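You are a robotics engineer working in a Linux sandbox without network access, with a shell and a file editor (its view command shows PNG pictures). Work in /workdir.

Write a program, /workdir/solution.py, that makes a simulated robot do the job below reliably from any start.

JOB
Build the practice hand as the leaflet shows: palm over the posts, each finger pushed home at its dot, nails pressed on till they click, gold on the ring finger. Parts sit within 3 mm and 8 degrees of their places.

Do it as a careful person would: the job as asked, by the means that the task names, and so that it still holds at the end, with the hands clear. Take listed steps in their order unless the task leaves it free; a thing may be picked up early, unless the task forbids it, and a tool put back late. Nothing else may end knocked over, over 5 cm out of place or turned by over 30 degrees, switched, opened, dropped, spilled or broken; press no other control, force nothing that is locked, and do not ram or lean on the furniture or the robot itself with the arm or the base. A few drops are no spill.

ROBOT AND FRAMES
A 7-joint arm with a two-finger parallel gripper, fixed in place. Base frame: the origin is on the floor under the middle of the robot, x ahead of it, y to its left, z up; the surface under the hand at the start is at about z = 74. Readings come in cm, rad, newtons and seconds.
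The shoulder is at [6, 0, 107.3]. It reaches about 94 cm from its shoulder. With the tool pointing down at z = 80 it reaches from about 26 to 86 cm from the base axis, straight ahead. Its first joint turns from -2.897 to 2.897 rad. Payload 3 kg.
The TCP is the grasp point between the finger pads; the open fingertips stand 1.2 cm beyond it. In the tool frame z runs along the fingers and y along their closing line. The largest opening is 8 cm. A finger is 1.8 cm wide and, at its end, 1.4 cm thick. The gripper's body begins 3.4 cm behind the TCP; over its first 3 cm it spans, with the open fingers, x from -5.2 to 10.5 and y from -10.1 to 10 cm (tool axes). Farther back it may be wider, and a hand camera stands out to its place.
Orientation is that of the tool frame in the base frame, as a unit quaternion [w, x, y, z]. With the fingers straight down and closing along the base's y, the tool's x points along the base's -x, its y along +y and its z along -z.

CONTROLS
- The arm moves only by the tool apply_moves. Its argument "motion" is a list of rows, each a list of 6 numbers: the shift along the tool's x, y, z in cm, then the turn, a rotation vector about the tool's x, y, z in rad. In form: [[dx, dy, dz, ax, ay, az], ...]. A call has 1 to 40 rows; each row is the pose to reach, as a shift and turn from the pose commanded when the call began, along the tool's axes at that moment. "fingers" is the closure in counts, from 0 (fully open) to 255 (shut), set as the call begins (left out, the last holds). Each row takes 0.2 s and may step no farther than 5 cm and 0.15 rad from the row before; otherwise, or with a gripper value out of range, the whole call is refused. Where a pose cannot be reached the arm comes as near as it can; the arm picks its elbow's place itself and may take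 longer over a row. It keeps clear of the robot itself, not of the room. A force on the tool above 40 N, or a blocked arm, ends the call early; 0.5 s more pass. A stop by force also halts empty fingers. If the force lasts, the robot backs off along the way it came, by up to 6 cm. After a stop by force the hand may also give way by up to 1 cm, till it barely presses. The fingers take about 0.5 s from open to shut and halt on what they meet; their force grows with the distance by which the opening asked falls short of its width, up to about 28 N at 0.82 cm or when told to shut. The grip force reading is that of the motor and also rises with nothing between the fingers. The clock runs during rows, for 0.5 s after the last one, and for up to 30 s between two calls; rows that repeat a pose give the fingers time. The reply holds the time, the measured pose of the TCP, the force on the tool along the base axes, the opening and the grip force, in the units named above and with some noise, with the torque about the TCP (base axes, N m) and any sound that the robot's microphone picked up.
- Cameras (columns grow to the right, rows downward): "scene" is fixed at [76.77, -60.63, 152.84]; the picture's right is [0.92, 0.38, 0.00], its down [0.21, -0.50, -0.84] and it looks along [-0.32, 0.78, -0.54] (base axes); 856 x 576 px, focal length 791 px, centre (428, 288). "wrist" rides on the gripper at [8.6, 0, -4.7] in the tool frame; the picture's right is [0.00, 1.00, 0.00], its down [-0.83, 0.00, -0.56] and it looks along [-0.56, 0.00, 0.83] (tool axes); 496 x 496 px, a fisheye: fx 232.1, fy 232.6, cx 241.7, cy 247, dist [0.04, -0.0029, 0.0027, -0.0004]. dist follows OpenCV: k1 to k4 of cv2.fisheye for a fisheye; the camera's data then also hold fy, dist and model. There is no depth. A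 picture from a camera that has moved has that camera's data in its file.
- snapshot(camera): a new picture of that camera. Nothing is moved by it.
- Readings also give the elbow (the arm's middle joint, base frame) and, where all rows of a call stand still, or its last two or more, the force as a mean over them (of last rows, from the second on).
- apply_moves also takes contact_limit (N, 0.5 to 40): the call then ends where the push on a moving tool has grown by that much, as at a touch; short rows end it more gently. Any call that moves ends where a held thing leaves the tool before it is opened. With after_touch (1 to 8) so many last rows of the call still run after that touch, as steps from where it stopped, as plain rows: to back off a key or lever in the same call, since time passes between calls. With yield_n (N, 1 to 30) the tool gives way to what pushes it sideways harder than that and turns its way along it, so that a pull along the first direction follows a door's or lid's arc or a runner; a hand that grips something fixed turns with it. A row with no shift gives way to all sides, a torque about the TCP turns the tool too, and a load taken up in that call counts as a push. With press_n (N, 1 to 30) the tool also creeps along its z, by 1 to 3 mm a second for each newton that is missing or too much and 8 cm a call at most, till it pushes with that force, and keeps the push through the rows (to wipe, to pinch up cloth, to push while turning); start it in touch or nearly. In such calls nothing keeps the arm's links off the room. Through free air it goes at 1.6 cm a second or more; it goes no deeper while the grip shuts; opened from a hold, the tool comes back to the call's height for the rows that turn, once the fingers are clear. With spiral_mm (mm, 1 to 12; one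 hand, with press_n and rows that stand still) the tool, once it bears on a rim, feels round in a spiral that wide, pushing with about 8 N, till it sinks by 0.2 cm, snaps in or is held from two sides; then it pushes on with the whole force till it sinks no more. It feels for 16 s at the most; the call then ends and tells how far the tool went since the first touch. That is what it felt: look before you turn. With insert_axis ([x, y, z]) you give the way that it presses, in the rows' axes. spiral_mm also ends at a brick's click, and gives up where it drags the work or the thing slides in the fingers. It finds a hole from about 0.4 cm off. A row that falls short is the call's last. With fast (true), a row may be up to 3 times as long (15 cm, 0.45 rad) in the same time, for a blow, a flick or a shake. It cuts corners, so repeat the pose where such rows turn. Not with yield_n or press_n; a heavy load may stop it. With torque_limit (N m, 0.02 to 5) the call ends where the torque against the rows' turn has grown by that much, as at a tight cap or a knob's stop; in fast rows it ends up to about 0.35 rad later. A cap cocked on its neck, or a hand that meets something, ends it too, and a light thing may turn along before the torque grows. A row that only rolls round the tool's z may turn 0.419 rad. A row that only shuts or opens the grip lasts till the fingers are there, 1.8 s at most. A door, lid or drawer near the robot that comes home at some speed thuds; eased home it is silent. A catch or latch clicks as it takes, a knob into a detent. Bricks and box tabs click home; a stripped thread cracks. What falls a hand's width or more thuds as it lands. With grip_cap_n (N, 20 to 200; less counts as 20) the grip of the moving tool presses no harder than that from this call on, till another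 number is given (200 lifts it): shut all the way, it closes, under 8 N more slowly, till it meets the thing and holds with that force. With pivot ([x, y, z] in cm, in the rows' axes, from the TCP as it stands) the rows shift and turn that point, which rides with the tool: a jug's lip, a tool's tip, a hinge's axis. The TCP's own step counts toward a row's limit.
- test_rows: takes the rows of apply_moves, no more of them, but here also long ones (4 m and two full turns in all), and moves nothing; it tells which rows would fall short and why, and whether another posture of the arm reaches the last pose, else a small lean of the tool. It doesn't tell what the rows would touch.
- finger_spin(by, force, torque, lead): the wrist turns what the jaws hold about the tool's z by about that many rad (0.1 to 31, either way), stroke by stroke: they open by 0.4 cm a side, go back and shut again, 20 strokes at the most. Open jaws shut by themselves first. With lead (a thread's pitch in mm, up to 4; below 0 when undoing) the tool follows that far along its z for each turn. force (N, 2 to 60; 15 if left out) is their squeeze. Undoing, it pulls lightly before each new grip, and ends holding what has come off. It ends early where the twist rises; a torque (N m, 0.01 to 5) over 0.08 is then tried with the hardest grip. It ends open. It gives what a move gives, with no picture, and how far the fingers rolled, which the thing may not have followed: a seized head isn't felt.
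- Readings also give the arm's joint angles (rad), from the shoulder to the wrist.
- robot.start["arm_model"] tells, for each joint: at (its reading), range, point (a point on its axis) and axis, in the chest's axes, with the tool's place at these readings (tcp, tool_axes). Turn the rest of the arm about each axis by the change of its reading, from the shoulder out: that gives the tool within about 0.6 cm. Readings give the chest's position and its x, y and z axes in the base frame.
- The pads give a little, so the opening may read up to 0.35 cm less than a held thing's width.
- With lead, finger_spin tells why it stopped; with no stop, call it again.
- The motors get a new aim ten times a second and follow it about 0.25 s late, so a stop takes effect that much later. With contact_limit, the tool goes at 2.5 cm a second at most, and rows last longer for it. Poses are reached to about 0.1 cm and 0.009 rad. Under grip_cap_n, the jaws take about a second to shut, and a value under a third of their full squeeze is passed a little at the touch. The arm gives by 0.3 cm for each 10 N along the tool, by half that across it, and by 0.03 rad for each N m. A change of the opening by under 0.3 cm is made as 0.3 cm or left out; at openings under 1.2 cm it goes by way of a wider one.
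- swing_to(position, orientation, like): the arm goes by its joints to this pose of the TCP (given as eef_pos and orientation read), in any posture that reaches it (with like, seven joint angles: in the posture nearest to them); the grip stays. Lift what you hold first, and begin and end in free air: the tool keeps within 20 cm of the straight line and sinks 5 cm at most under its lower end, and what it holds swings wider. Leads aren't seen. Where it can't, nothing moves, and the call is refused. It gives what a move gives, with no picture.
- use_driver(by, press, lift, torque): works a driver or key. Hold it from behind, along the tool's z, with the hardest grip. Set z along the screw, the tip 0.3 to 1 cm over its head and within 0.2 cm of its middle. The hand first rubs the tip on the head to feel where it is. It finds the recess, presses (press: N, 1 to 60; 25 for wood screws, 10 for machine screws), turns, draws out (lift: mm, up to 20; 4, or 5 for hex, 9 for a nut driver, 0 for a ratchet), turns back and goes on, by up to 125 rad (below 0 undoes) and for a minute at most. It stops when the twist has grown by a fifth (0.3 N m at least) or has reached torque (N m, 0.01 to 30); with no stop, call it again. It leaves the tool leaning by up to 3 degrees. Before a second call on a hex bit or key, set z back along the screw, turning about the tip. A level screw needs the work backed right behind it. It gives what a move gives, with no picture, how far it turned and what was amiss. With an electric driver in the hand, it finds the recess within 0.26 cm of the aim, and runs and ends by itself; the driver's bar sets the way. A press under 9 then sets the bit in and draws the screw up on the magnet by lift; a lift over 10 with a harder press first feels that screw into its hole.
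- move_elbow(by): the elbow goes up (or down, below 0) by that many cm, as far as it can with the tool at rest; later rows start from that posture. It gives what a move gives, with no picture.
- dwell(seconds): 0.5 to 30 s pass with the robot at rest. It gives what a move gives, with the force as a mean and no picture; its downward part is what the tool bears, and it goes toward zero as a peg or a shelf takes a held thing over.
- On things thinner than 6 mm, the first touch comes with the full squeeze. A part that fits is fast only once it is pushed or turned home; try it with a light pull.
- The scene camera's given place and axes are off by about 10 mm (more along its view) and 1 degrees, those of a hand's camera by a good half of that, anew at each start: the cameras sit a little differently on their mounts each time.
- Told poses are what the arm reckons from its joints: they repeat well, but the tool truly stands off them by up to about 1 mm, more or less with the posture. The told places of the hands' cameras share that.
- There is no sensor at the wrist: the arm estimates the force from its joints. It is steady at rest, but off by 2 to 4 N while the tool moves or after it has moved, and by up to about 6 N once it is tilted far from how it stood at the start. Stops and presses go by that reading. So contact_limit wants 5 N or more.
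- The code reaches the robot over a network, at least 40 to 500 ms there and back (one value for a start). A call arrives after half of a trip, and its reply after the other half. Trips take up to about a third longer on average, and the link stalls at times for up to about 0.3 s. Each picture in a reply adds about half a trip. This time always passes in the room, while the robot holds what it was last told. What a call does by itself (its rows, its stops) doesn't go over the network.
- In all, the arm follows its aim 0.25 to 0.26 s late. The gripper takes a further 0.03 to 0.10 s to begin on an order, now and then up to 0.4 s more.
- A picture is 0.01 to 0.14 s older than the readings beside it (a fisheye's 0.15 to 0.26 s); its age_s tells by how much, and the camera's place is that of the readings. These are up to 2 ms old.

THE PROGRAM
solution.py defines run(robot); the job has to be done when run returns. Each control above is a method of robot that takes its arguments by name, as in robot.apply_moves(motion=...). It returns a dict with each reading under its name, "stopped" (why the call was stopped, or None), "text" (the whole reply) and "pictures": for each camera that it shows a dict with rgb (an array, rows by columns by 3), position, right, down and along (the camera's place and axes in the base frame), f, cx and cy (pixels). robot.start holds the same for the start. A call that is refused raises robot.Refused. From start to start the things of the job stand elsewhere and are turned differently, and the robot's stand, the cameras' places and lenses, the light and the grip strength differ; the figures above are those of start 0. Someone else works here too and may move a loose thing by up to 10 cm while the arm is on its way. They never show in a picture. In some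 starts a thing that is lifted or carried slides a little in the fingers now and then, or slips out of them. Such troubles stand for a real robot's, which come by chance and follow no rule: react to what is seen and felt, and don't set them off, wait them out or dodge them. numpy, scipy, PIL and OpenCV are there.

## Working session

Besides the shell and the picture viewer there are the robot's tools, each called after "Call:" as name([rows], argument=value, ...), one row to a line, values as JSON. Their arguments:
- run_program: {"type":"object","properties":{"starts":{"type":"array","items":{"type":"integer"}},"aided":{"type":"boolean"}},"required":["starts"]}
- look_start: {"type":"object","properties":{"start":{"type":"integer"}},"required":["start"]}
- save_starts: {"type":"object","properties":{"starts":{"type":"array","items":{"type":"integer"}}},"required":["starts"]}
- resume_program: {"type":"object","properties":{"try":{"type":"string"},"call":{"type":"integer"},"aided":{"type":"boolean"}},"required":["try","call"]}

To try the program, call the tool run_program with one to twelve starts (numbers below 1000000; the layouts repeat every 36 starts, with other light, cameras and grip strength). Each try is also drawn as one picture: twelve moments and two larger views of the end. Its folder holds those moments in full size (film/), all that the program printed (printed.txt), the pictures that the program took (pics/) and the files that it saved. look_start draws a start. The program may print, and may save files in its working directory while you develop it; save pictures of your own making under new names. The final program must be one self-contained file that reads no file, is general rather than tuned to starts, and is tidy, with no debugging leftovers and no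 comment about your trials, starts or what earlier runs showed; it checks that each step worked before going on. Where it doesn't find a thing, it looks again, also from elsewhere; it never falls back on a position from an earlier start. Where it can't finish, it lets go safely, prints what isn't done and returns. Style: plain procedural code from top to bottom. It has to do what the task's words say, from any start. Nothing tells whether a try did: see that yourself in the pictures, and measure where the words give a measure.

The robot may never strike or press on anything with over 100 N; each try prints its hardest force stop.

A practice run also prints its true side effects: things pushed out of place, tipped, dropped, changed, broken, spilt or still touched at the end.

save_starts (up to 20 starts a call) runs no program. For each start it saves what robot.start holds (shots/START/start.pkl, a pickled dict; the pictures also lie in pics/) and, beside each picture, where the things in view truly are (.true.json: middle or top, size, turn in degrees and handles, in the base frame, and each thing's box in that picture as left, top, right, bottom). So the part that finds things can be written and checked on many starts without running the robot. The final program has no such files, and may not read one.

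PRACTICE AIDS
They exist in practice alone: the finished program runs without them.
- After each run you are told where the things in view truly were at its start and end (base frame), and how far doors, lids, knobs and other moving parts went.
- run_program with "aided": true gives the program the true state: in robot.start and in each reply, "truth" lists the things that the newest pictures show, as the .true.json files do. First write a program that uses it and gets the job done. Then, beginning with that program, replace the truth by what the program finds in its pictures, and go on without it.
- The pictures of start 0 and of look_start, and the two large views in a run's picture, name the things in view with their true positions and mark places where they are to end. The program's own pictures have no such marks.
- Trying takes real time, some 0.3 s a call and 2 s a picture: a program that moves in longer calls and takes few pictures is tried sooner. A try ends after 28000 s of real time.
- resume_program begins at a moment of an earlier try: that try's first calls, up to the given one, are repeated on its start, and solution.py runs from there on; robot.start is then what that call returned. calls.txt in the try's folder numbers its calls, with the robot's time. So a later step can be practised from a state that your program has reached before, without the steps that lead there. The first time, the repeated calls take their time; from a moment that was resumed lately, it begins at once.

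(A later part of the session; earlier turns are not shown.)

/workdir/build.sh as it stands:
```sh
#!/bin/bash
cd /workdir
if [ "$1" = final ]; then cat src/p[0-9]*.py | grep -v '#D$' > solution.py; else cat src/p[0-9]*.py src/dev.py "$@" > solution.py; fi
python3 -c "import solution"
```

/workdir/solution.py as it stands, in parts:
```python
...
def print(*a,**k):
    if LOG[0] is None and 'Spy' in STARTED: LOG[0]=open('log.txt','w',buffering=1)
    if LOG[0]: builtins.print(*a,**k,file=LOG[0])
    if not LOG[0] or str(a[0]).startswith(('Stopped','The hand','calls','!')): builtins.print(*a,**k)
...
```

```bash
cd /workdir && cat src/p7_steps.py
```

```text
# ---------------------------------------------------------------- the steps; each gives True once it sees its work done

def locate_posts(bot):
    """Where the palm belongs, from three views of the posts."""
    model = posts_model()
    for _ in range(2):
        guess = place_of_palm(bot)
        views = []
        for x, y in ((-1, -5), (-1, 5), (-2, 0)):
            travel(bot, guess @ tool_at((x, y, 7), 0), fingers=0)
            views.append(look(bot))
        pose, score = find(bot, views[0], model, guess, 2.5, 0.12)
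        pose, share, _ = measure(bot, views, model, pose, LYING, (8, 5, 3, 2))
        print('posts', round(score, 2), round(share, 2), pp(pose), versus('stand', pose @ inv(frame(*POSTS_ON_STAND))))  #D
        if score > 0.25 and share > 0.5:
            bot['stand'] = pose @ inv(frame(*POSTS_ON_STAND))
            return pose
        find_stand(bot)
    raise Trouble('the posts are not to be found')


def mount_palm(bot):
    """Lowers the palm over the posts; by way of the room in front of them if it hides them or has to be gripped anew."""
    palm = locate(bot, 'palm')
    stand, score = find(bot, bot['views']['palm'][0], stand_model(), bot['stand'], 2, 0.15, 0.25)
    along, across, above, turn = offset(palm, stand @ frame(*POSTS_ON_STAND))
    print('   stand by palm', round(score, 2), pp(inv(bot['stand']) @ stand))  #D
    if score > 0.35 and np.hypot(along, across) < 2.2 and abs(above) < 0.25 and abs(turn) < 0.15 and tilt_of(palm) < 0.04:
        return True
    along, across, _, _ = offset(place_of_palm(bot), palm)
    hides_posts = np.hypot(along - np.clip(along, -9, 1), across) < 7
    posts = place_of_palm(bot) if hides_posts else locate_posts(bot)
    in_front = posts @ frame(-9.0)
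    grip, target = plan(bot, 'palm', [in_front] if hides_posts else [posts, in_front])
    held = pick(bot, 'palm', grip)
    if target is in_front:
        put(bot, 'palm', held, in_front, palm)
        return False
    carry(bot, 'palm', held, raised(posts, POST_HEIGHT + 1.0))
    for x, y in ((0, 0), (0, 0), (0.25, 0), (-0.25, 0), (0, 0.25), (0, -0.25)):
        held = palm_in_hand(bot, look(bot), held)
        place = posts @ frame(x, y)
        go(bot, raised(place, POST_HEIGHT + 0.4) @ inv(held), step=0.5)
        if nudge(bot, raised(place, 1.0) @ inv(held), 8, 0.15) < 0.4 and set_down(bot, 'palm', held, place):
            return False
        go(bot, raised(place, POST_HEIGHT + 1.0) @ inv(held), step=0.5)
    put(bot, 'palm', held, palm)
    raise Trouble('the palm does not go over the posts')


def shift_hand(bot, palm):
    """Notes a new pose of the palm, and takes all that is on the stand to have moved along."""
    motion = palm @ inv(bot['parts']['palm'])
    bot['parts'].update({name: motion @ pose for name, pose in bot['parts'].items() if on_stand(bot, pose[:3, 3])}, palm=palm)


def follow_hand(bot):
    """Finds the palm anew, and with it the stand."""
    known = bot['parts']['palm']
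    try:
        palm = levelled(locate(bot, 'palm'))
    finally:
        bot['parts']['palm'] = known
    shift_hand(bot, palm)
    bot['stand'] = at_height(palm, TABLE + STAND_SIZE[2]) @ inv(frame(*POSTS_ON_STAND))


def see_palm(bot, views):
    """Measures the palm on its posts again. Tells whether it is still about where it was."""
    pose, score = find(bot, views[0], palm_model(), bot['parts']['palm'], 1.5, 0.1)
    pose, share, _ = measure(bot, views, palm_model(), pose, LEVEL)
    print('   hand', round(score, 2), round(share, 2), pp(pose), versus('palm', pose))  #D
    if score < 0.2 or share < 0.5:
        return False
    shift_hand(bot, pose)
    return True


def survey_hand(bot, name, guess):
    """Measures the palm, and a finger that should be near a pose in the palm's frame. Tells whether it is there."""
    for _ in range(2):
        palm = bot['parts']['palm']
        middle = apply(palm @ guess, (-0.35 * FINGERS[name]['length'], 0, 1.5))
        views = [look_at(bot, middle, 12, 0.15, roll, yaw_of(palm @ seat_of(name))) for roll in (-0.25, 0.25)]
        if see_palm(bot, views):
            break
        follow_hand(bot)
    pose, score = best_of(find(bot, view, finger_model(name), bot['parts']['palm'] @ guess, 2.0, 0.3) for view in views)
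    pose, share, _ = measure(bot, views, finger_model(name), pose, LEVEL)
    print('   finger', name, round(score, 2), round(share, 2), pp(inv(bot['parts']['palm'] @ seat_of(name)) @ pose))  #D
    if score < 0.3 or share < 0.5:
        return False
    bot['parts'][name], bot['views'][name], bot['upset'][name] = pose, views, False
    return True


def is_home(bot, name):
    along, across, above, turn = offset(bot['parts'][name], bot['parts']['palm'] @ seat_of(name))
    return abs(along) < 0.13 and abs(across) < 0.2 and abs(above) < 0.25 and abs(turn) < 0.075


def before_peg(bot, name):
    """Whether a finger lies lined up in front of its peg, or part of the way on it."""
    along, across, above, turn = offset(bot['parts'][name], bot['parts']['palm'] @ seat_of(name))
    return -4.5 < along < 0.4 and abs(across) < 0.8 and abs(above) < 0.3 and abs(turn) < 0.2


def push_home(bot, name):
    """Takes a finger near its tip, where the jaws clear its neighbours, and slides it onto its peg."""
    seat = bot['parts']['palm'] @ seat_of(name)
    along = offset(bot['parts'][name], seat)[0]
    held = pick(bot, name, Grip(tips_at((0.9 - FINGERS[name]['length'], 0, 0.25), 0), FINGERS[name]['width'] + 0.6))
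    seat = at_height(seat, (bot['tool'] @ held)[2, 3])
    if along < -PEG_LENGTH - 0.1:
        go(bot, seat @ frame(-PEG_LENGTH - 0.4, 0, 0.03) @ inv(held), step=0.4)
    short = nudge(bot, seat @ frame(0.15, 0, 0.03) @ inv(held), 6, 0.1)
    print('   pushed', name, round(short, 2), pp(inv(seat) @ bot['tool'] @ held), bot['reply']['force'])  #D
    if short > 0.6:
        go(bot, seat @ frame(-PEG_LENGTH - 1.0, 0, 0.03) @ inv(held), step=0.3)
    bot['parts'][name] = levelled(bot['tool'] @ held)
    bot['aim'] = bot['tool']
    let_go(bot, 0.5)


def lay_out(bot, name):
    """Lays a finger in front of its peg; by way of the free corner if it has to be turned over or gripped anew."""
    lined_up = name in bot['parts'] and before_peg(bot, name)
    if not (lined_up and survey_hand(bot, name, inv(bot['parts']['palm']) @ bot['parts'][name]) and before_peg(bot, name)):
        locate(bot, name)
    if bot['upset'][name]:
        follow_hand(bot)
        set_finger_right(bot, name)
    elif not before_peg(bot, name):
        move_finger(bot, name, bot['parts']['palm'] @ seat_of(name) @ frame(-PEG_LENGTH - 1.5), free_corner(bot, name))
    else:
        return bool(lined_up)
    return False


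def mount_finger(bot, name):
    if not lay_out(bot, name):
        return False
    if is_home(bot, name):
        return True
    push_home(bot, name)
    return False


def skew_of_palm(bot):
    """Measures the palm and the stand from above. Gives the palm's pose in the frame of its place."""
    for _ in range(2):
        views = [look_at(bot, apply(bot['stand'], (1, 0, 0)), 21, 0.1, roll) for roll in (-0.15, 0.15)]
        if see_palm(bot, views):
            guess = bot['parts']['palm'] @ inv(frame(*POSTS_ON_STAND))
            stand, share, _ = measure(bot, views, stand_model(), guess, LEVEL, (12, 8, 5, 3, 1.5))
            print('   stand edges', round(share, 2), pp(stand))  #D
            if share > 0.4:
                bot['stand'], bot['views']['palm'] = at_height(stand, TABLE + STAND_SIZE[2]), views
                return at_height(inv(place_of_palm(bot)) @ bot['parts']['palm'], 0)
        follow_hand(bot)
    raise Trouble('the hand does not show clearly from above')


def square_palm(bot, tolerance):
    """Centres the palm on its posts, whose play is enough to swing the fingertips out of their places."""
    skew = skew_of_palm(bot)
    tips = np.array([(seat_of(name) @ bed_of(name))[:3, 3] for name in FINGERS])
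    print('   skew', pp(skew), norm(apply(skew, tips) - tips, axis=1).round(2))  #D
    if norm(apply(skew, tips) - tips, axis=1).max() < tolerance + 0.015 * bot['attempts']['square']:
        return True
    bot['attempts']['square'] += 1
    grip, _ = plan(bot, 'palm', [place_of_palm(bot)])
    held = pick(bot, 'palm', grip)
    place = bot['parts']['palm'] @ inv(skew)
    for part in (1.0, 0.5, 0.5, 0.3):
        palm = at_height(levelled(bot['tool'] @ held), place[2, 3])
        move(bot, palm @ twist(part * untwist(inv(palm) @ place)) @ inv(palm) @ bot['aim'], step=0.05, settle=2)
        print('      squared', pp(inv(place) @ bot['tool'] @ held), bot['reply']['force'])  #D
    let_go(bot)
    return False


def bed_on_hand(bot, name):
    """Where a nail belongs when its finger is home and straight: midway between where the palm and the posts call for it."""
    finger = NAILS[name]
    by_palm, by_posts = (at_height(palm @ seat_of(finger), bot['parts'][finger][2, 3]) @ bed_of(finger)
                         for palm in (bot['parts']['palm'], place_of_palm(bot)))
    return by_palm @ frame(0, np.clip(offset(by_posts, by_palm)[1] / 2, -0.15, 0.15))


def nail_on(bot, name):
    """Measures a nail on its fingertip. Tells whether it is there."""
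    model = model_of(name)
    for _ in range(2):
        bed = bed_on_hand(bot, name)
        views = [look_at(bot, apply(bed, (0.4, 0, 0.2)), 11, 0.15, roll, yaw_of(bed)) for roll in (-0.3, 0.3)]
        if see_palm(bot, views):
            break
        follow_hand(bot)
    pose, score = find(bot, views[0], model, bed, 0.8, 0.6)
    pose, share, _ = measure(bot, views, model, pose, LEVEL)
    print('   nail on', name, round(score, 2), round(share, 2), pp(inv(bed_on_hand(bot, name)) @ pose))  #D
    if score < 0.3 or share < 0.5 or pin_shows(bot, views, name, pose):
        return False
    bot['parts'][name], bot['views'][name], bot['upset'][name] = pose, views, False
    return True


def twist_on_finger(bot, name):
    """By how much a nail is turned on its finger, which may itself be swung a little on its peg."""
    _, across, _, turn = offset(bot['parts'][name], bed_on_hand(bot, name))
    return turn - across / bed_of(NAILS[name])[0, 3]


def straighten(bot, name, clicked):
    """Takes a nail on its fingertip and brings it, and the finger with it, into line. A clicked nail no longer turns."""
    turn = twist_on_finger(bot, name)
    held = pick(bot, name, Grip(tips_at((-0.2, 0, -0.1), 0), 2.2 + abs(turn), turn=0.0 if clicked else -turn))
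    bed = at_height(bed_on_hand(bot, name), (bot['tool'] @ held)[2, 3])
    nudge(bot, bed @ frame(yaw=turn if clicked else 0.0) @ inv(held), 8, 0.1)
    let_go(bot, 0.6)


def press(bot, name):
    """Presses a nail that sits in its hole with the shut jaws until it clicks."""
    over = at_height(levelled(bot['parts'][name]), bed_on_hand(bot, name)[2, 3])
    over = over @ tips_at((-0.1, 0, NAIL_SECTIONS[4][2]), 0)
    travel(bot, raised(over, 1.5), fingers=255)
    go(bot, raised(over, 0.55), step=0.4)
    feel(bot, raised(over, -1.6), 33)
    go(bot, raised(bot['aim'], 1.0), step=0.3)
    go(bot, raised(over, 2.5), step=0.5)


def hover_over_hole(bot, name, held):
    """Carries a nail over the hole of its finger. Gives its place there as seen from close by, and that view."""
    finger = NAILS[name]
    hole = dict(centre=(0, 0, 0), patches=[dict(kind='hole', points=circle(0, 0, 0, 0.19), whole=True)])
    for _ in range(2):
        bed = at_height(frame(*(bot['parts'][finger] @ bed_of(finger))[:3, 3], yaw_of(bed_on_hand(bot, name))),
                        bed_on_hand(bot, name)[2, 3])
        heading = yaw_of(bed @ inv(held))
        carry(bot, name, held, frame(1.5 * np.cos(heading), 1.5 * np.sin(heading), 2.8) @ bed)
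        view = dict(look(bot), opening=2 * NAIL_SECTIONS[4][1])
        seen, share, _ = measure(bot, [view], hole, bed, (1, 1, 0, 0, 0, 0))
        print('   hole', round(share, 2), pp(inv(bed) @ seen))  #D
        if share > 0.5 and norm(seen[:2, 3] - bed[:2, 3]) < 0.35:
            return frame(*0.5 * (seen[:3, 3] - bed[:3, 3])) @ bed, view
        survey_hand(bot, finger, seat_of(finger))
    return bed, view


def seat_pin(bot, held, bed):
    """Lowers a nail till its pin is in the hole, trying around the aim if it meets the rim. Tells whether it got in."""
    rings = [(radius * np.cos(angle), radius * np.sin(angle)) for radius, count in ((0.14, 6), (0.27, 10))
             for angle in 2 * np.pi * np.arange(count) / count]
    go(bot, raised(bed, 2.0) @ inv(held), step=0.8)
    rim = 0.0
    for x, y in [(0, 0)] + rings + [(0, 0)]:
        place = bed @ frame(x, y) @ inv(held)
        go(bot, raised(place, PIN_LENGTH + 0.5), step=0.3)
        sink_true(bot, raised(place, PIN_LENGTH + 0.1))
        feel(bot, place, 5)
        height = bot['tool'][2, 3] - place[2, 3]
        print('   pin', round(x, 2), round(y, 2), pp(inv(bed) @ bot['tool'] @ held))  #D
        if bot['reply']['stopped'] or bot['reply']['width'] < NAIL_GRIPPED[0]:
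            raise Trouble('the nail has shifted in the jaws')
        if height < max(0.28, rim - 0.33):
            return True
        rim = max(rim, height)
        go(bot, raised(place, PIN_LENGTH + 0.5), step=0.3)
    return False


def fasten_nail(bot, name):
    """Straightens or presses a nail that sits in its hole. Tells whether neither is needed any more."""
    along, across, above, _ = offset(bot['parts'][name], bed_on_hand(bot, name))
    attempts, clicked = bot['attempts'], bot['clicks'] > bot['clicks_before'][name]
    crooked = along < -0.17 or abs(across) > 0.12 or (abs(twist_on_finger(bot, name)) > 0.06 and not clicked)
    if crooked and attempts['straighten', name, clicked] < 3:
        attempts['straighten', name, clicked] += 1
        straighten(bot, name, clicked)
    elif clicked or (attempts['press', name] >= 2 and above < NAIL_PROUD):
        return True
    else:
        attempts['press', name] += 1
        press(bot, name)
    return False


def mount_nail(bot, name):
    if name in bot['parts'] and norm(offset(bot['parts'][name], bed_on_hand(bot, name))[:2]) < 1.0 and nail_on(bot, name):
        return fasten_nail(bot, name)
    strayed = name in bot['parts'] and on_stand(bot, bot['parts'][name][:3, 3])
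    if not strayed and not mount_finger(bot, NAILS[name]):
        return False
    nail = locate(bot, name)
    loose = bot['upset'][name] or tilt_of(nail) > 0.1 or not in_holder(bot, nail)
    if loose and not set_nail_right(bot, name):
        return False
    grip, _ = plan(bot, name, [bed_on_hand(bot, name)])
    held = pick(bot, name, grip)
    if not (ROLLED_WIDTH if loose else NAIL_GRIPPED[0]) < bot['reply']['width'] < NAIL_GRIPPED[1] + abs(grip.turn):
        bot['blocked'].append(bot['tool'])
        raise Trouble('the %s sits badly in the jaws' % name)
    bot['clicks_before'][name] = bot['clicks']
    go(bot, raised(bot['aim'], PIN_LENGTH + 0.3), step=0.3)
    bed, view = hover_over_hole(bot, name, held)
    held = nail_in_hand(bot, view, name, held)
    if not seat_pin(bot, held, bed):
        put(bot, name, held, at_height(frame(*bot['bench'][:3, 3], yaw_of(bed)), TABLE + BOARD + PIN_LENGTH))
        raise Trouble('the pin of the %s does not find its hole' % name)
    bot['parts'][name] = at_height(bed_on_hand(bot, name), (bot['tool'] @ held)[2, 3])
    across = offset(bot['parts'][name], bed)[1]
    go(bot, frame(*across * bed[:3, 1]) @ bot['tool'], step=0.1)
    let_go(bot, 0.6)
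    return False


def check_hand(bot):
    """Looks the whole hand over, and sets right the first thing that has shifted."""
    return square_palm(bot, 0.18) and all(mount_nail(bot, name) for name in NAILS)


def take_stock(bot):
    """Finds the small parts roughly. The farthest red nail goes to the little finger, whose grip suits a long reach."""
    search(bot, list(NAILS))
    if not all(name in bot['parts'] for name in NAILS):
        raise Trouble('some nails are not to be found')
    reds = [name for name in NAILS if name.startswith('red')]
    bot['parts'].update(zip(reds, sorted((bot['parts'][name] for name in reds), key=lambda pose: norm(pose[:2, 3] - bot['shoulder'][:2]))))
    bot['holders'] = [apply(bot['parts'][name], (-0.6, 0, 0)) + 0.6 * bot['stand'][:3, 0] for name in NAILS]
    bot['bench'] = find_bench(bot)
    search(bot, list(FINGERS), apply(bot['stand'], (0, 32, 0)))


def run(robot):
    robot = Spy(robot)  #D
    bot = connect(robot)
    steps = [('the palm', mount_palm, ())]
    steps += [('laying out the %s finger' % name, lay_out, (name,)) for name in NAILS.values()]
    steps += [('the %s finger' % name, mount_finger, (name,)) for name in FINGERS]
    steps += [('squaring the palm', square_palm, (0.1,))]
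    steps += [('the nail of the %s finger' % finger, mount_nail, (name,)) for name, finger in NAILS.items()]
    steps += [('the last check', check_hand, ())]
    try:
        insist(bot, find_stand, tries=2)
        insist(bot, calibrate, tries=3)
        find_leaflet(bot)
        insist(bot, take_stock, tries=2)
        while steps:
            print('=====', steps[0][0], robot.n, bot['reply']['time'])  #D
            keep(bot, robot.n)  #D
            insist(bot, steps[0][1], *steps[0][2], tries=32)
            steps.pop(0)
    except Trouble as trouble:
        print('Stopped because %s. Not done: %s.' % (trouble, ', '.join(step[0] for step in steps)))
    else:
        print('The hand is built.')
    move(bot, at_height(bot['aim'], TABLE + 20), fingers=0)
    summary(robot, bot)  #D
```

```bash
cd /workdir && grep -h "=====\|^stand\|^posts\|stand edges\|skew\|Trying\|   hand\|leaflet" runs/076_start155/log.txt | cut -c1-170 | head -90
```

```text
stand 0.91 (43.52 51.95 75.30 | 45.3) err (-0.02 0.94 0.00 | 0.3)
stand 0.9 (43.46 51.87 75.30 | 45.5) err (-0.12 0.93 0.00 | 0.5)
leaflet 0.96 (15.65 4.05 -1.30 | -0.9)
===== the palm 26 53.0
posts 0.0 0.0 (48.30 58.48 75.30 | 45.5) err (6.55 1.10 0.00 | -0.5)
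stand 0.84 (39.65 46.04 75.30 | 45.4) err (-0.29 -0.21 0.00 | -0.6)
stand 0.85 (39.71 46.11 75.30 | 45.6) err (-0.20 -0.21 -0.00 | -0.4)
posts 0.7 0.79 (44.58 53.01 75.30 | 45.7) err (0.04 -0.06 -0.00 | -0.3)
===== laying out the thumb finger 67 132.3
   hand 0.76 0.98 (44.57 52.98 75.32 | 45.5) err (-0.05 0.01 0.02 | 0.5)
===== laying out the index finger 87 174.9
   hand 0.9 0.99 (44.53 53.06 75.26 | 45.8) err (-0.02 0.09 -0.04 | 0.8)
===== laying out the middle finger 106 209.6
   hand 0.75 0.94 (44.57 53.08 75.27 | 45.7) err (0.02 0.08 -0.03 | 0.7)
===== laying out the ring finger 125 246.7
Trying again: the arm did not get where it was sent (stopped in row 19: the held thing left the tool; the commanded pose is now the measured one)
   hand 0.66 0.98 (44.58 53.09 75.30 | 45.7) err (0.04 0.08 -0.00 | 0.7)
===== laying out the little finger 162 315.0
   hand 0.63 0.93 (44.62 53.10 75.29 | 45.6) err (0.07 0.06 -0.01 | 0.6)
===== the ring finger 181 350.7
   hand 0.66 0.99 (44.57 53.08 75.28 | 45.7) err (0.03 0.08 -0.02 | 0.7)
   hand 0.98 0.89 (44.66 53.11 75.28 | 45.4) err (0.03 0.11 -0.02 | 0.4)
===== the middle finger 198 381.2
   hand 0.85 0.95 (44.61 53.10 75.28 | 45.5) err (-0.01 0.13 -0.02 | 0.5)
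   hand 0.93 0.89 (44.62 53.10 75.30 | 45.4) err (0.00 0.13 -0.00 | 0.4)
===== the little finger 215 410.7
   hand 0.65 0.93 (44.67 53.12 75.28 | 45.2) err (0.05 0.11 -0.02 | 0.2)
   hand 0.89 0.85 (44.71 53.12 75.27 | 45.4) err (0.07 0.08 -0.03 | 0.4)
===== the index finger 232 441.0
   hand 0.9 0.98 (44.59 53.08 75.29 | 45.6) err (-0.03 0.14 -0.01 | 0.6)
   hand 0.98 0.91 (44.61 53.07 75.30 | 45.5) err (-0.03 0.11 0.00 | 0.5)
===== the thumb finger 249 471.3
   hand 0.66 0.95 (44.61 53.04 75.31 | 45.4) err (-0.04 0.09 0.01 | 0.4)
   hand 0.79 0.94 (44.61 53.08 75.28 | 45.1) err (0.05 0.06 -0.02 | 0.1)
===== squaring the palm 266 501.6
   hand 0.97 0.96 (44.64 53.11 75.30 | 45.3) err (0.09 0.05 0.00 | 0.3)
   stand edges 0.85 (39.77 46.34 75.22 | 45.8)
   skew (0.14 0.06 0.00 | -0.5) [0.25 0.24 0.25 0.21 0.15]
   hand 0.97 0.96 (44.55 52.95 75.31 | 45.9) err (0.01 -0.01 0.01 | -0.1)
   stand edges 0.9 (39.71 46.33 75.22 | 45.9)
   skew (0.01 -0.04 0.00 | 0.0) [0.06 0.06 0.05 0.06 0.05]
===== the nail of the thumb finger 285 532.4
   hand 0.8 0.96 (44.53 52.89 75.32 | 45.7) err (-0.05 -0.04 0.02 | -0.3)
   hand 0.61 0.95 (44.50 52.89 75.31 | 45.6) err (-0.09 0.07 0.01 | 0.6)
   hand 0.61 0.95 (44.50 52.90 75.29 | 45.6) err (-0.08 0.08 -0.01 | 0.6)
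   hand 0.66 0.94 (44.51 52.90 75.29 | 45.5) err (-0.08 0.06 -0.01 | 0.5)
   hand 0.6 0.95 (44.51 52.89 75.30 | 45.6) err (-0.06 -0.02 0.00 | -0.4)
===== the nail of the index finger 368 655.9
   hand 0.92 0.93 (44.51 52.97 75.27 | 45.8) err (-0.00 0.03 -0.03 | -0.2)
   hand 0.76 0.99 (44.48 52.95 75.28 | 45.8) err (-0.04 0.03 -0.02 | -0.2)
   hand 0.76 0.98 (44.50 52.99 75.27 | 45.9) err (-0.00 0.05 -0.03 | -0.1)
===== the nail of the middle finger 426 742.3
   hand 0.92 0.93 (44.51 53.00 75.29 | 45.9) err (0.01 0.06 -0.01 | -0.1)
   hand 0.58 0.98 (44.53 53.00 75.26 | 45.8) err (0.03 0.04 -0.04 | -0.2)
   hand 0.6 0.98 (44.50 52.99 75.29 | 45.9) err (0.00 0.06 -0.01 | -0.1)
===== the nail of the ring finger 479 822.9
   hand 0.88 0.89 (44.55 53.00 75.28 | 45.8) err (0.05 0.02 -0.02 | -0.2)
   hand 0.59 0.98 (44.53 53.02 75.30 | 45.9) err (0.05 0.05 -0.00 | -0.1)
   hand 0.59 0.99 (44.56 53.05 75.28 | 45.8) err (0.07 0.14 -0.02 | 0.8)
===== the nail of the little finger 571 946.7
   hand 0.88 0.86 (44.58 53.04 75.31 | 45.7) err (0.07 0.12 0.01 | 0.7)
   hand 0.56 0.97 (44.62 53.04 75.30 | 45.6) err (0.10 0.09 -0.00 | 0.6)
   hand 0.56 0.96 (44.66 53.05 75.29 | 45.6) err (0.06 0.14 -0.01 | 0.6)
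===== the last check 636 1041.0
   hand 0.97 0.98 (44.63 53.01 75.30 | 45.7) err (0.01 0.13 -0.00 | 0.7)
   stand edges 0.87 (39.77 46.38 75.22 | 45.9)
   skew (0.04 -0.05 0.00 | -0.2) [0.05 0.04 0.06 0.03 0.02]
   hand 0.63 0.96 (44.56 52.96 75.30 | 45.6) err (-0.07 0.14 0.00 | 0.6)
   hand 0.76 0.99 (44.57 53.05 75.25 | 45.7) err (0.01 0.20 -0.05 | 0.7)
   hand 0.59 0.98 (44.58 53.05 75.27 | 45.7) err (0.01 0.19 -0.03 | 0.7)
   hand 0.57 0.98 (44.61 53.08 75.26 | 45.7) err (0.05 0.19 -0.04 | 0.7)
   hand 0.56 0.95 (44.66 53.04 75.28 | 45.6) err (0.06 0.14 -0.02 | 0.6)
```

```bash
cd /workdir && for s in 144 145 147 149 150; do echo "--- $s"; grep -h "stand edges\|skew\|Trying\|leaflet" runs/076_start$s/log.txt | cut -c1-170; done
```

```text
--- 144
leaflet 0.89 (19.31 6.71 -1.30 | 15.8)
   stand edges 0.9 (35.64 43.81 75.20 | 37.6)
   skew (0.14 0.02 0.00 | -0.0) [0.15 0.14 0.15 0.14 0.14]
   stand edges 0.91 (35.64 43.80 75.16 | 37.6)
   skew (0.02 -0.05 0.00 | -0.1) [0.03 0.03 0.04 0.03 0.04]
   stand edges 0.9 (35.68 43.87 75.17 | 37.5)
   skew (0.02 0.01 0.00 | 0.1) [0.03 0.03 0.02 0.04 0.04]
--- 145
leaflet 0.79 (17.61 9.38 -1.30 | 3.6)
   stand edges 0.93 (53.25 45.03 75.18 | 36.6)
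   skew (0.12 0.00 0.00 | -0.3) [0.15 0.14 0.16 0.12 0.09]
   stand edges 0.94 (53.24 45.05 75.19 | 36.7)
   skew (-0.00 -0.04 0.00 | -0.4) [0.09 0.1  0.08 0.09 0.08]
   stand edges 0.91 (53.30 45.07 75.19 | 36.6)
   skew (0.05 -0.07 0.00 | -0.4) [0.08 0.07 0.09 0.04 0.01]
--- 147
leaflet 0.78 (18.26 4.00 -1.30 | -5.1)
   stand edges 0.91 (51.26 44.21 75.21 | 45.1)
   skew (0.12 0.03 0.00 | 0.1) [0.12 0.13 0.12 0.13 0.14]
   stand edges 0.94 (51.24 44.22 75.23 | 45.1)
   skew (-0.01 -0.03 0.00 | -0.3) [0.06 0.07 0.05 0.06 0.06]
Trying again: the arm did not get where it was sent (stopped in row 16: the held thing left the tool; the commanded pose is now the measured one)
   stand edges 0.89 (51.27 44.27 75.23 | 45.1)
   skew (0.06 -0.02 0.00 | 0.8) [0.27 0.3  0.23 0.29 0.24]
   stand edges 0.92 (51.25 44.27 75.22 | 45.1)
   skew (-0.02 0.02 0.00 | 0.1) [0.02 0.01 0.02 0.01 0.01]
   stand edges 0.93 (51.24 44.26 75.23 | 45.2)
   skew (-0.01 0.03 0.00 | 0.3) [0.06 0.06 0.06 0.06 0.04]
   stand edges 0.94 (51.24 44.27 75.25 | 45.2)
   skew (0.00 0.03 0.00 | 0.3) [0.07 0.08 0.06 0.07 0.06]
   stand edges 0.92 (51.24 44.25 75.23 | 45.2)
   skew (-0.00 0.02 0.00 | 0.2) [0.05 0.06 0.05 0.05 0.04]
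--- 149
leaflet 0.8 (19.24 3.91 -1.30 | 7.2)
Trying again: the ring is not where it was
   stand edges 0.93 (43.63 58.35 75.23 | 42.5)
   skew (0.13 0.01 0.00 | 0.9) [0.29 0.33 0.23 0.33 0.31]
   stand edges 0.97 (43.61 58.35 75.23 | 42.6)
   skew (0.01 -0.00 0.00 | -0.0) [0.01 0.01 0.01 0.01 0.  ]
   stand edges 0.97 (43.66 58.38 75.24 | 42.5)
   skew (0.02 -0.01 0.00 | -0.4) [0.12 0.12 0.11 0.1  0.07]
--- 150
leaflet 0.94 (21.09 3.60 -1.30 | -17.2)
   stand edges 0.9 (38.77 39.83 75.20 | 50.5)
   skew (0.11 0.02 0.00 | -0.2) [0.14 0.13 0.14 0.12 0.09]
   stand edges 0.92 (38.76 39.83 75.21 | 50.5)
   skew (0.02 0.03 0.00 | -0.3) [0.12 0.12 0.11 0.11 0.08]
   stand edges 0.91 (38.77 39.85 75.19 | 50.5)
   skew (0.05 0.03 0.00 | -0.2) [0.12 0.12 0.12 0.1  0.07]
   stand edges 0.88 (38.82 39.87 75.20 | 50.5)
   skew (0.02 0.03 0.00 | -0.9) [0.3  0.31 0.27 0.28 0.2 ]
   stand edges 0.91 (38.80 39.87 75.20 | 50.5)
   skew (-0.01 0.02 0.00 | -0.0) [0.03 0.04 0.03 0.03 0.03]
   stand edges 0.91 (38.80 39.87 75.21 | 50.6)
   skew (-0.01 0.01 0.00 | -0.1) [0.03 0.03 0.03 0.03 0.03]
   stand edges 0.91 (38.80 39.87 75.21 | 50.5)
   skew (-0.01 0.02 0.00 | 0.0) [0.02 0.02 0.02 0.02 0.02]
   stand edges 0.9 (38.81 39.87 75.20 | 50.6)
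   skew (-0.01 0.02 0.00 | 0.0) [0.02 0.02 0.02 0.02 0.02]
   stand edges 0.9 (38.80 39.88 75.21 | 50.6)
   skew (-0.00 0.01 0.00 | -0.1) [0.03 0.04 0.03 0.03 0.03]
```

```bash
cd /workdir && cp -r src src_v76 && ./build.sh final && cat > lint.py <<'EOF'
import ast,sys,builtins
src=open('solution.py').read(); tree=ast.parse(src)
top=set()
for n in tree.body:
    if isinstance(n,(ast.FunctionDef,ast.ClassDef)): top.add(n.name)
    elif isinstance(n,ast.Assign):
        for t in n.targets:
            for m in ast.walk(t):
                if isinstance(m,ast.Name): top.add(m.id)
    elif isinstance(n,(ast.Import,ast.ImportFrom)):
        for a in n.names: top.add(a.asname or a.name)
loads={n.id for n in ast.walk(tree) if isinstance(n,ast.Name) and isinstance(n.ctx,ast.Load)}
print('unused top:',top-loads-{'run'})
for f in tree.body:
    if not isinstance(f,ast.FunctionDef): continue
    st={n.id for n in ast.walk(f) if isinstance(n,ast.Name) and isinstance(n.ctx,ast.Store)}
    st|={a.arg for n in ast.walk(f) if isinstance(n,ast.arguments) for a in n.args+n.kwonlyargs+[x for x in (n.vararg,n.kwarg) if x]}
    st|={n.name for n in ast.walk(f) if isinstance(n,ast.FunctionDef) and n is not f}
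    st|={n.name for n in ast.walk(f) if isinstance(n,ast.ExceptHandler) and n.name}
    ld={n.id for n in ast.walk(f) if isinstance(n,ast.Name) and isinstance(n.ctx,ast.Load)}
    if st-ld-{'_'}: print(f.name,'unused',st-ld-{'_'})
    if st&top: print(f.name,'shadows',st&top)
    und=ld-st-top-set(dir(builtins))
    if und: print(f.name,'UNDEFINED',und)
print('lines',src.count('\n'),'longest',max(map(len,src.splitlines())), 'over 130:',sum(len(l)>130 for l in src.splitlines()))
EOF
python3 lint.py; grep -n "print(" solution.py; awk 'length>130{print FILENAME": "FNR": "length}' solution.py
```

```text
unused top: set()
spare_reach shadows {'offset'}
trace shadows {'offset', 'usable'}
stand_model unused {'eye'}
search shadows {'spot'}
lines 1806 longest 139 over 130: 8
1263:            print('Trying again:', reason)
1803:        print('Stopped because %s. Not done: %s.' % (trouble, ', '.join(step[0] for step in steps)))
1805:        print('The hand is built.')
solution.py: 453: 137
solution.py: 492: 133
solution.py: 882: 135
solution.py: 907: 131
solution.py: 1066: 137
solution.py: 1075: 131
solution.py: 1429: 132
solution.py: 1780: 139
```

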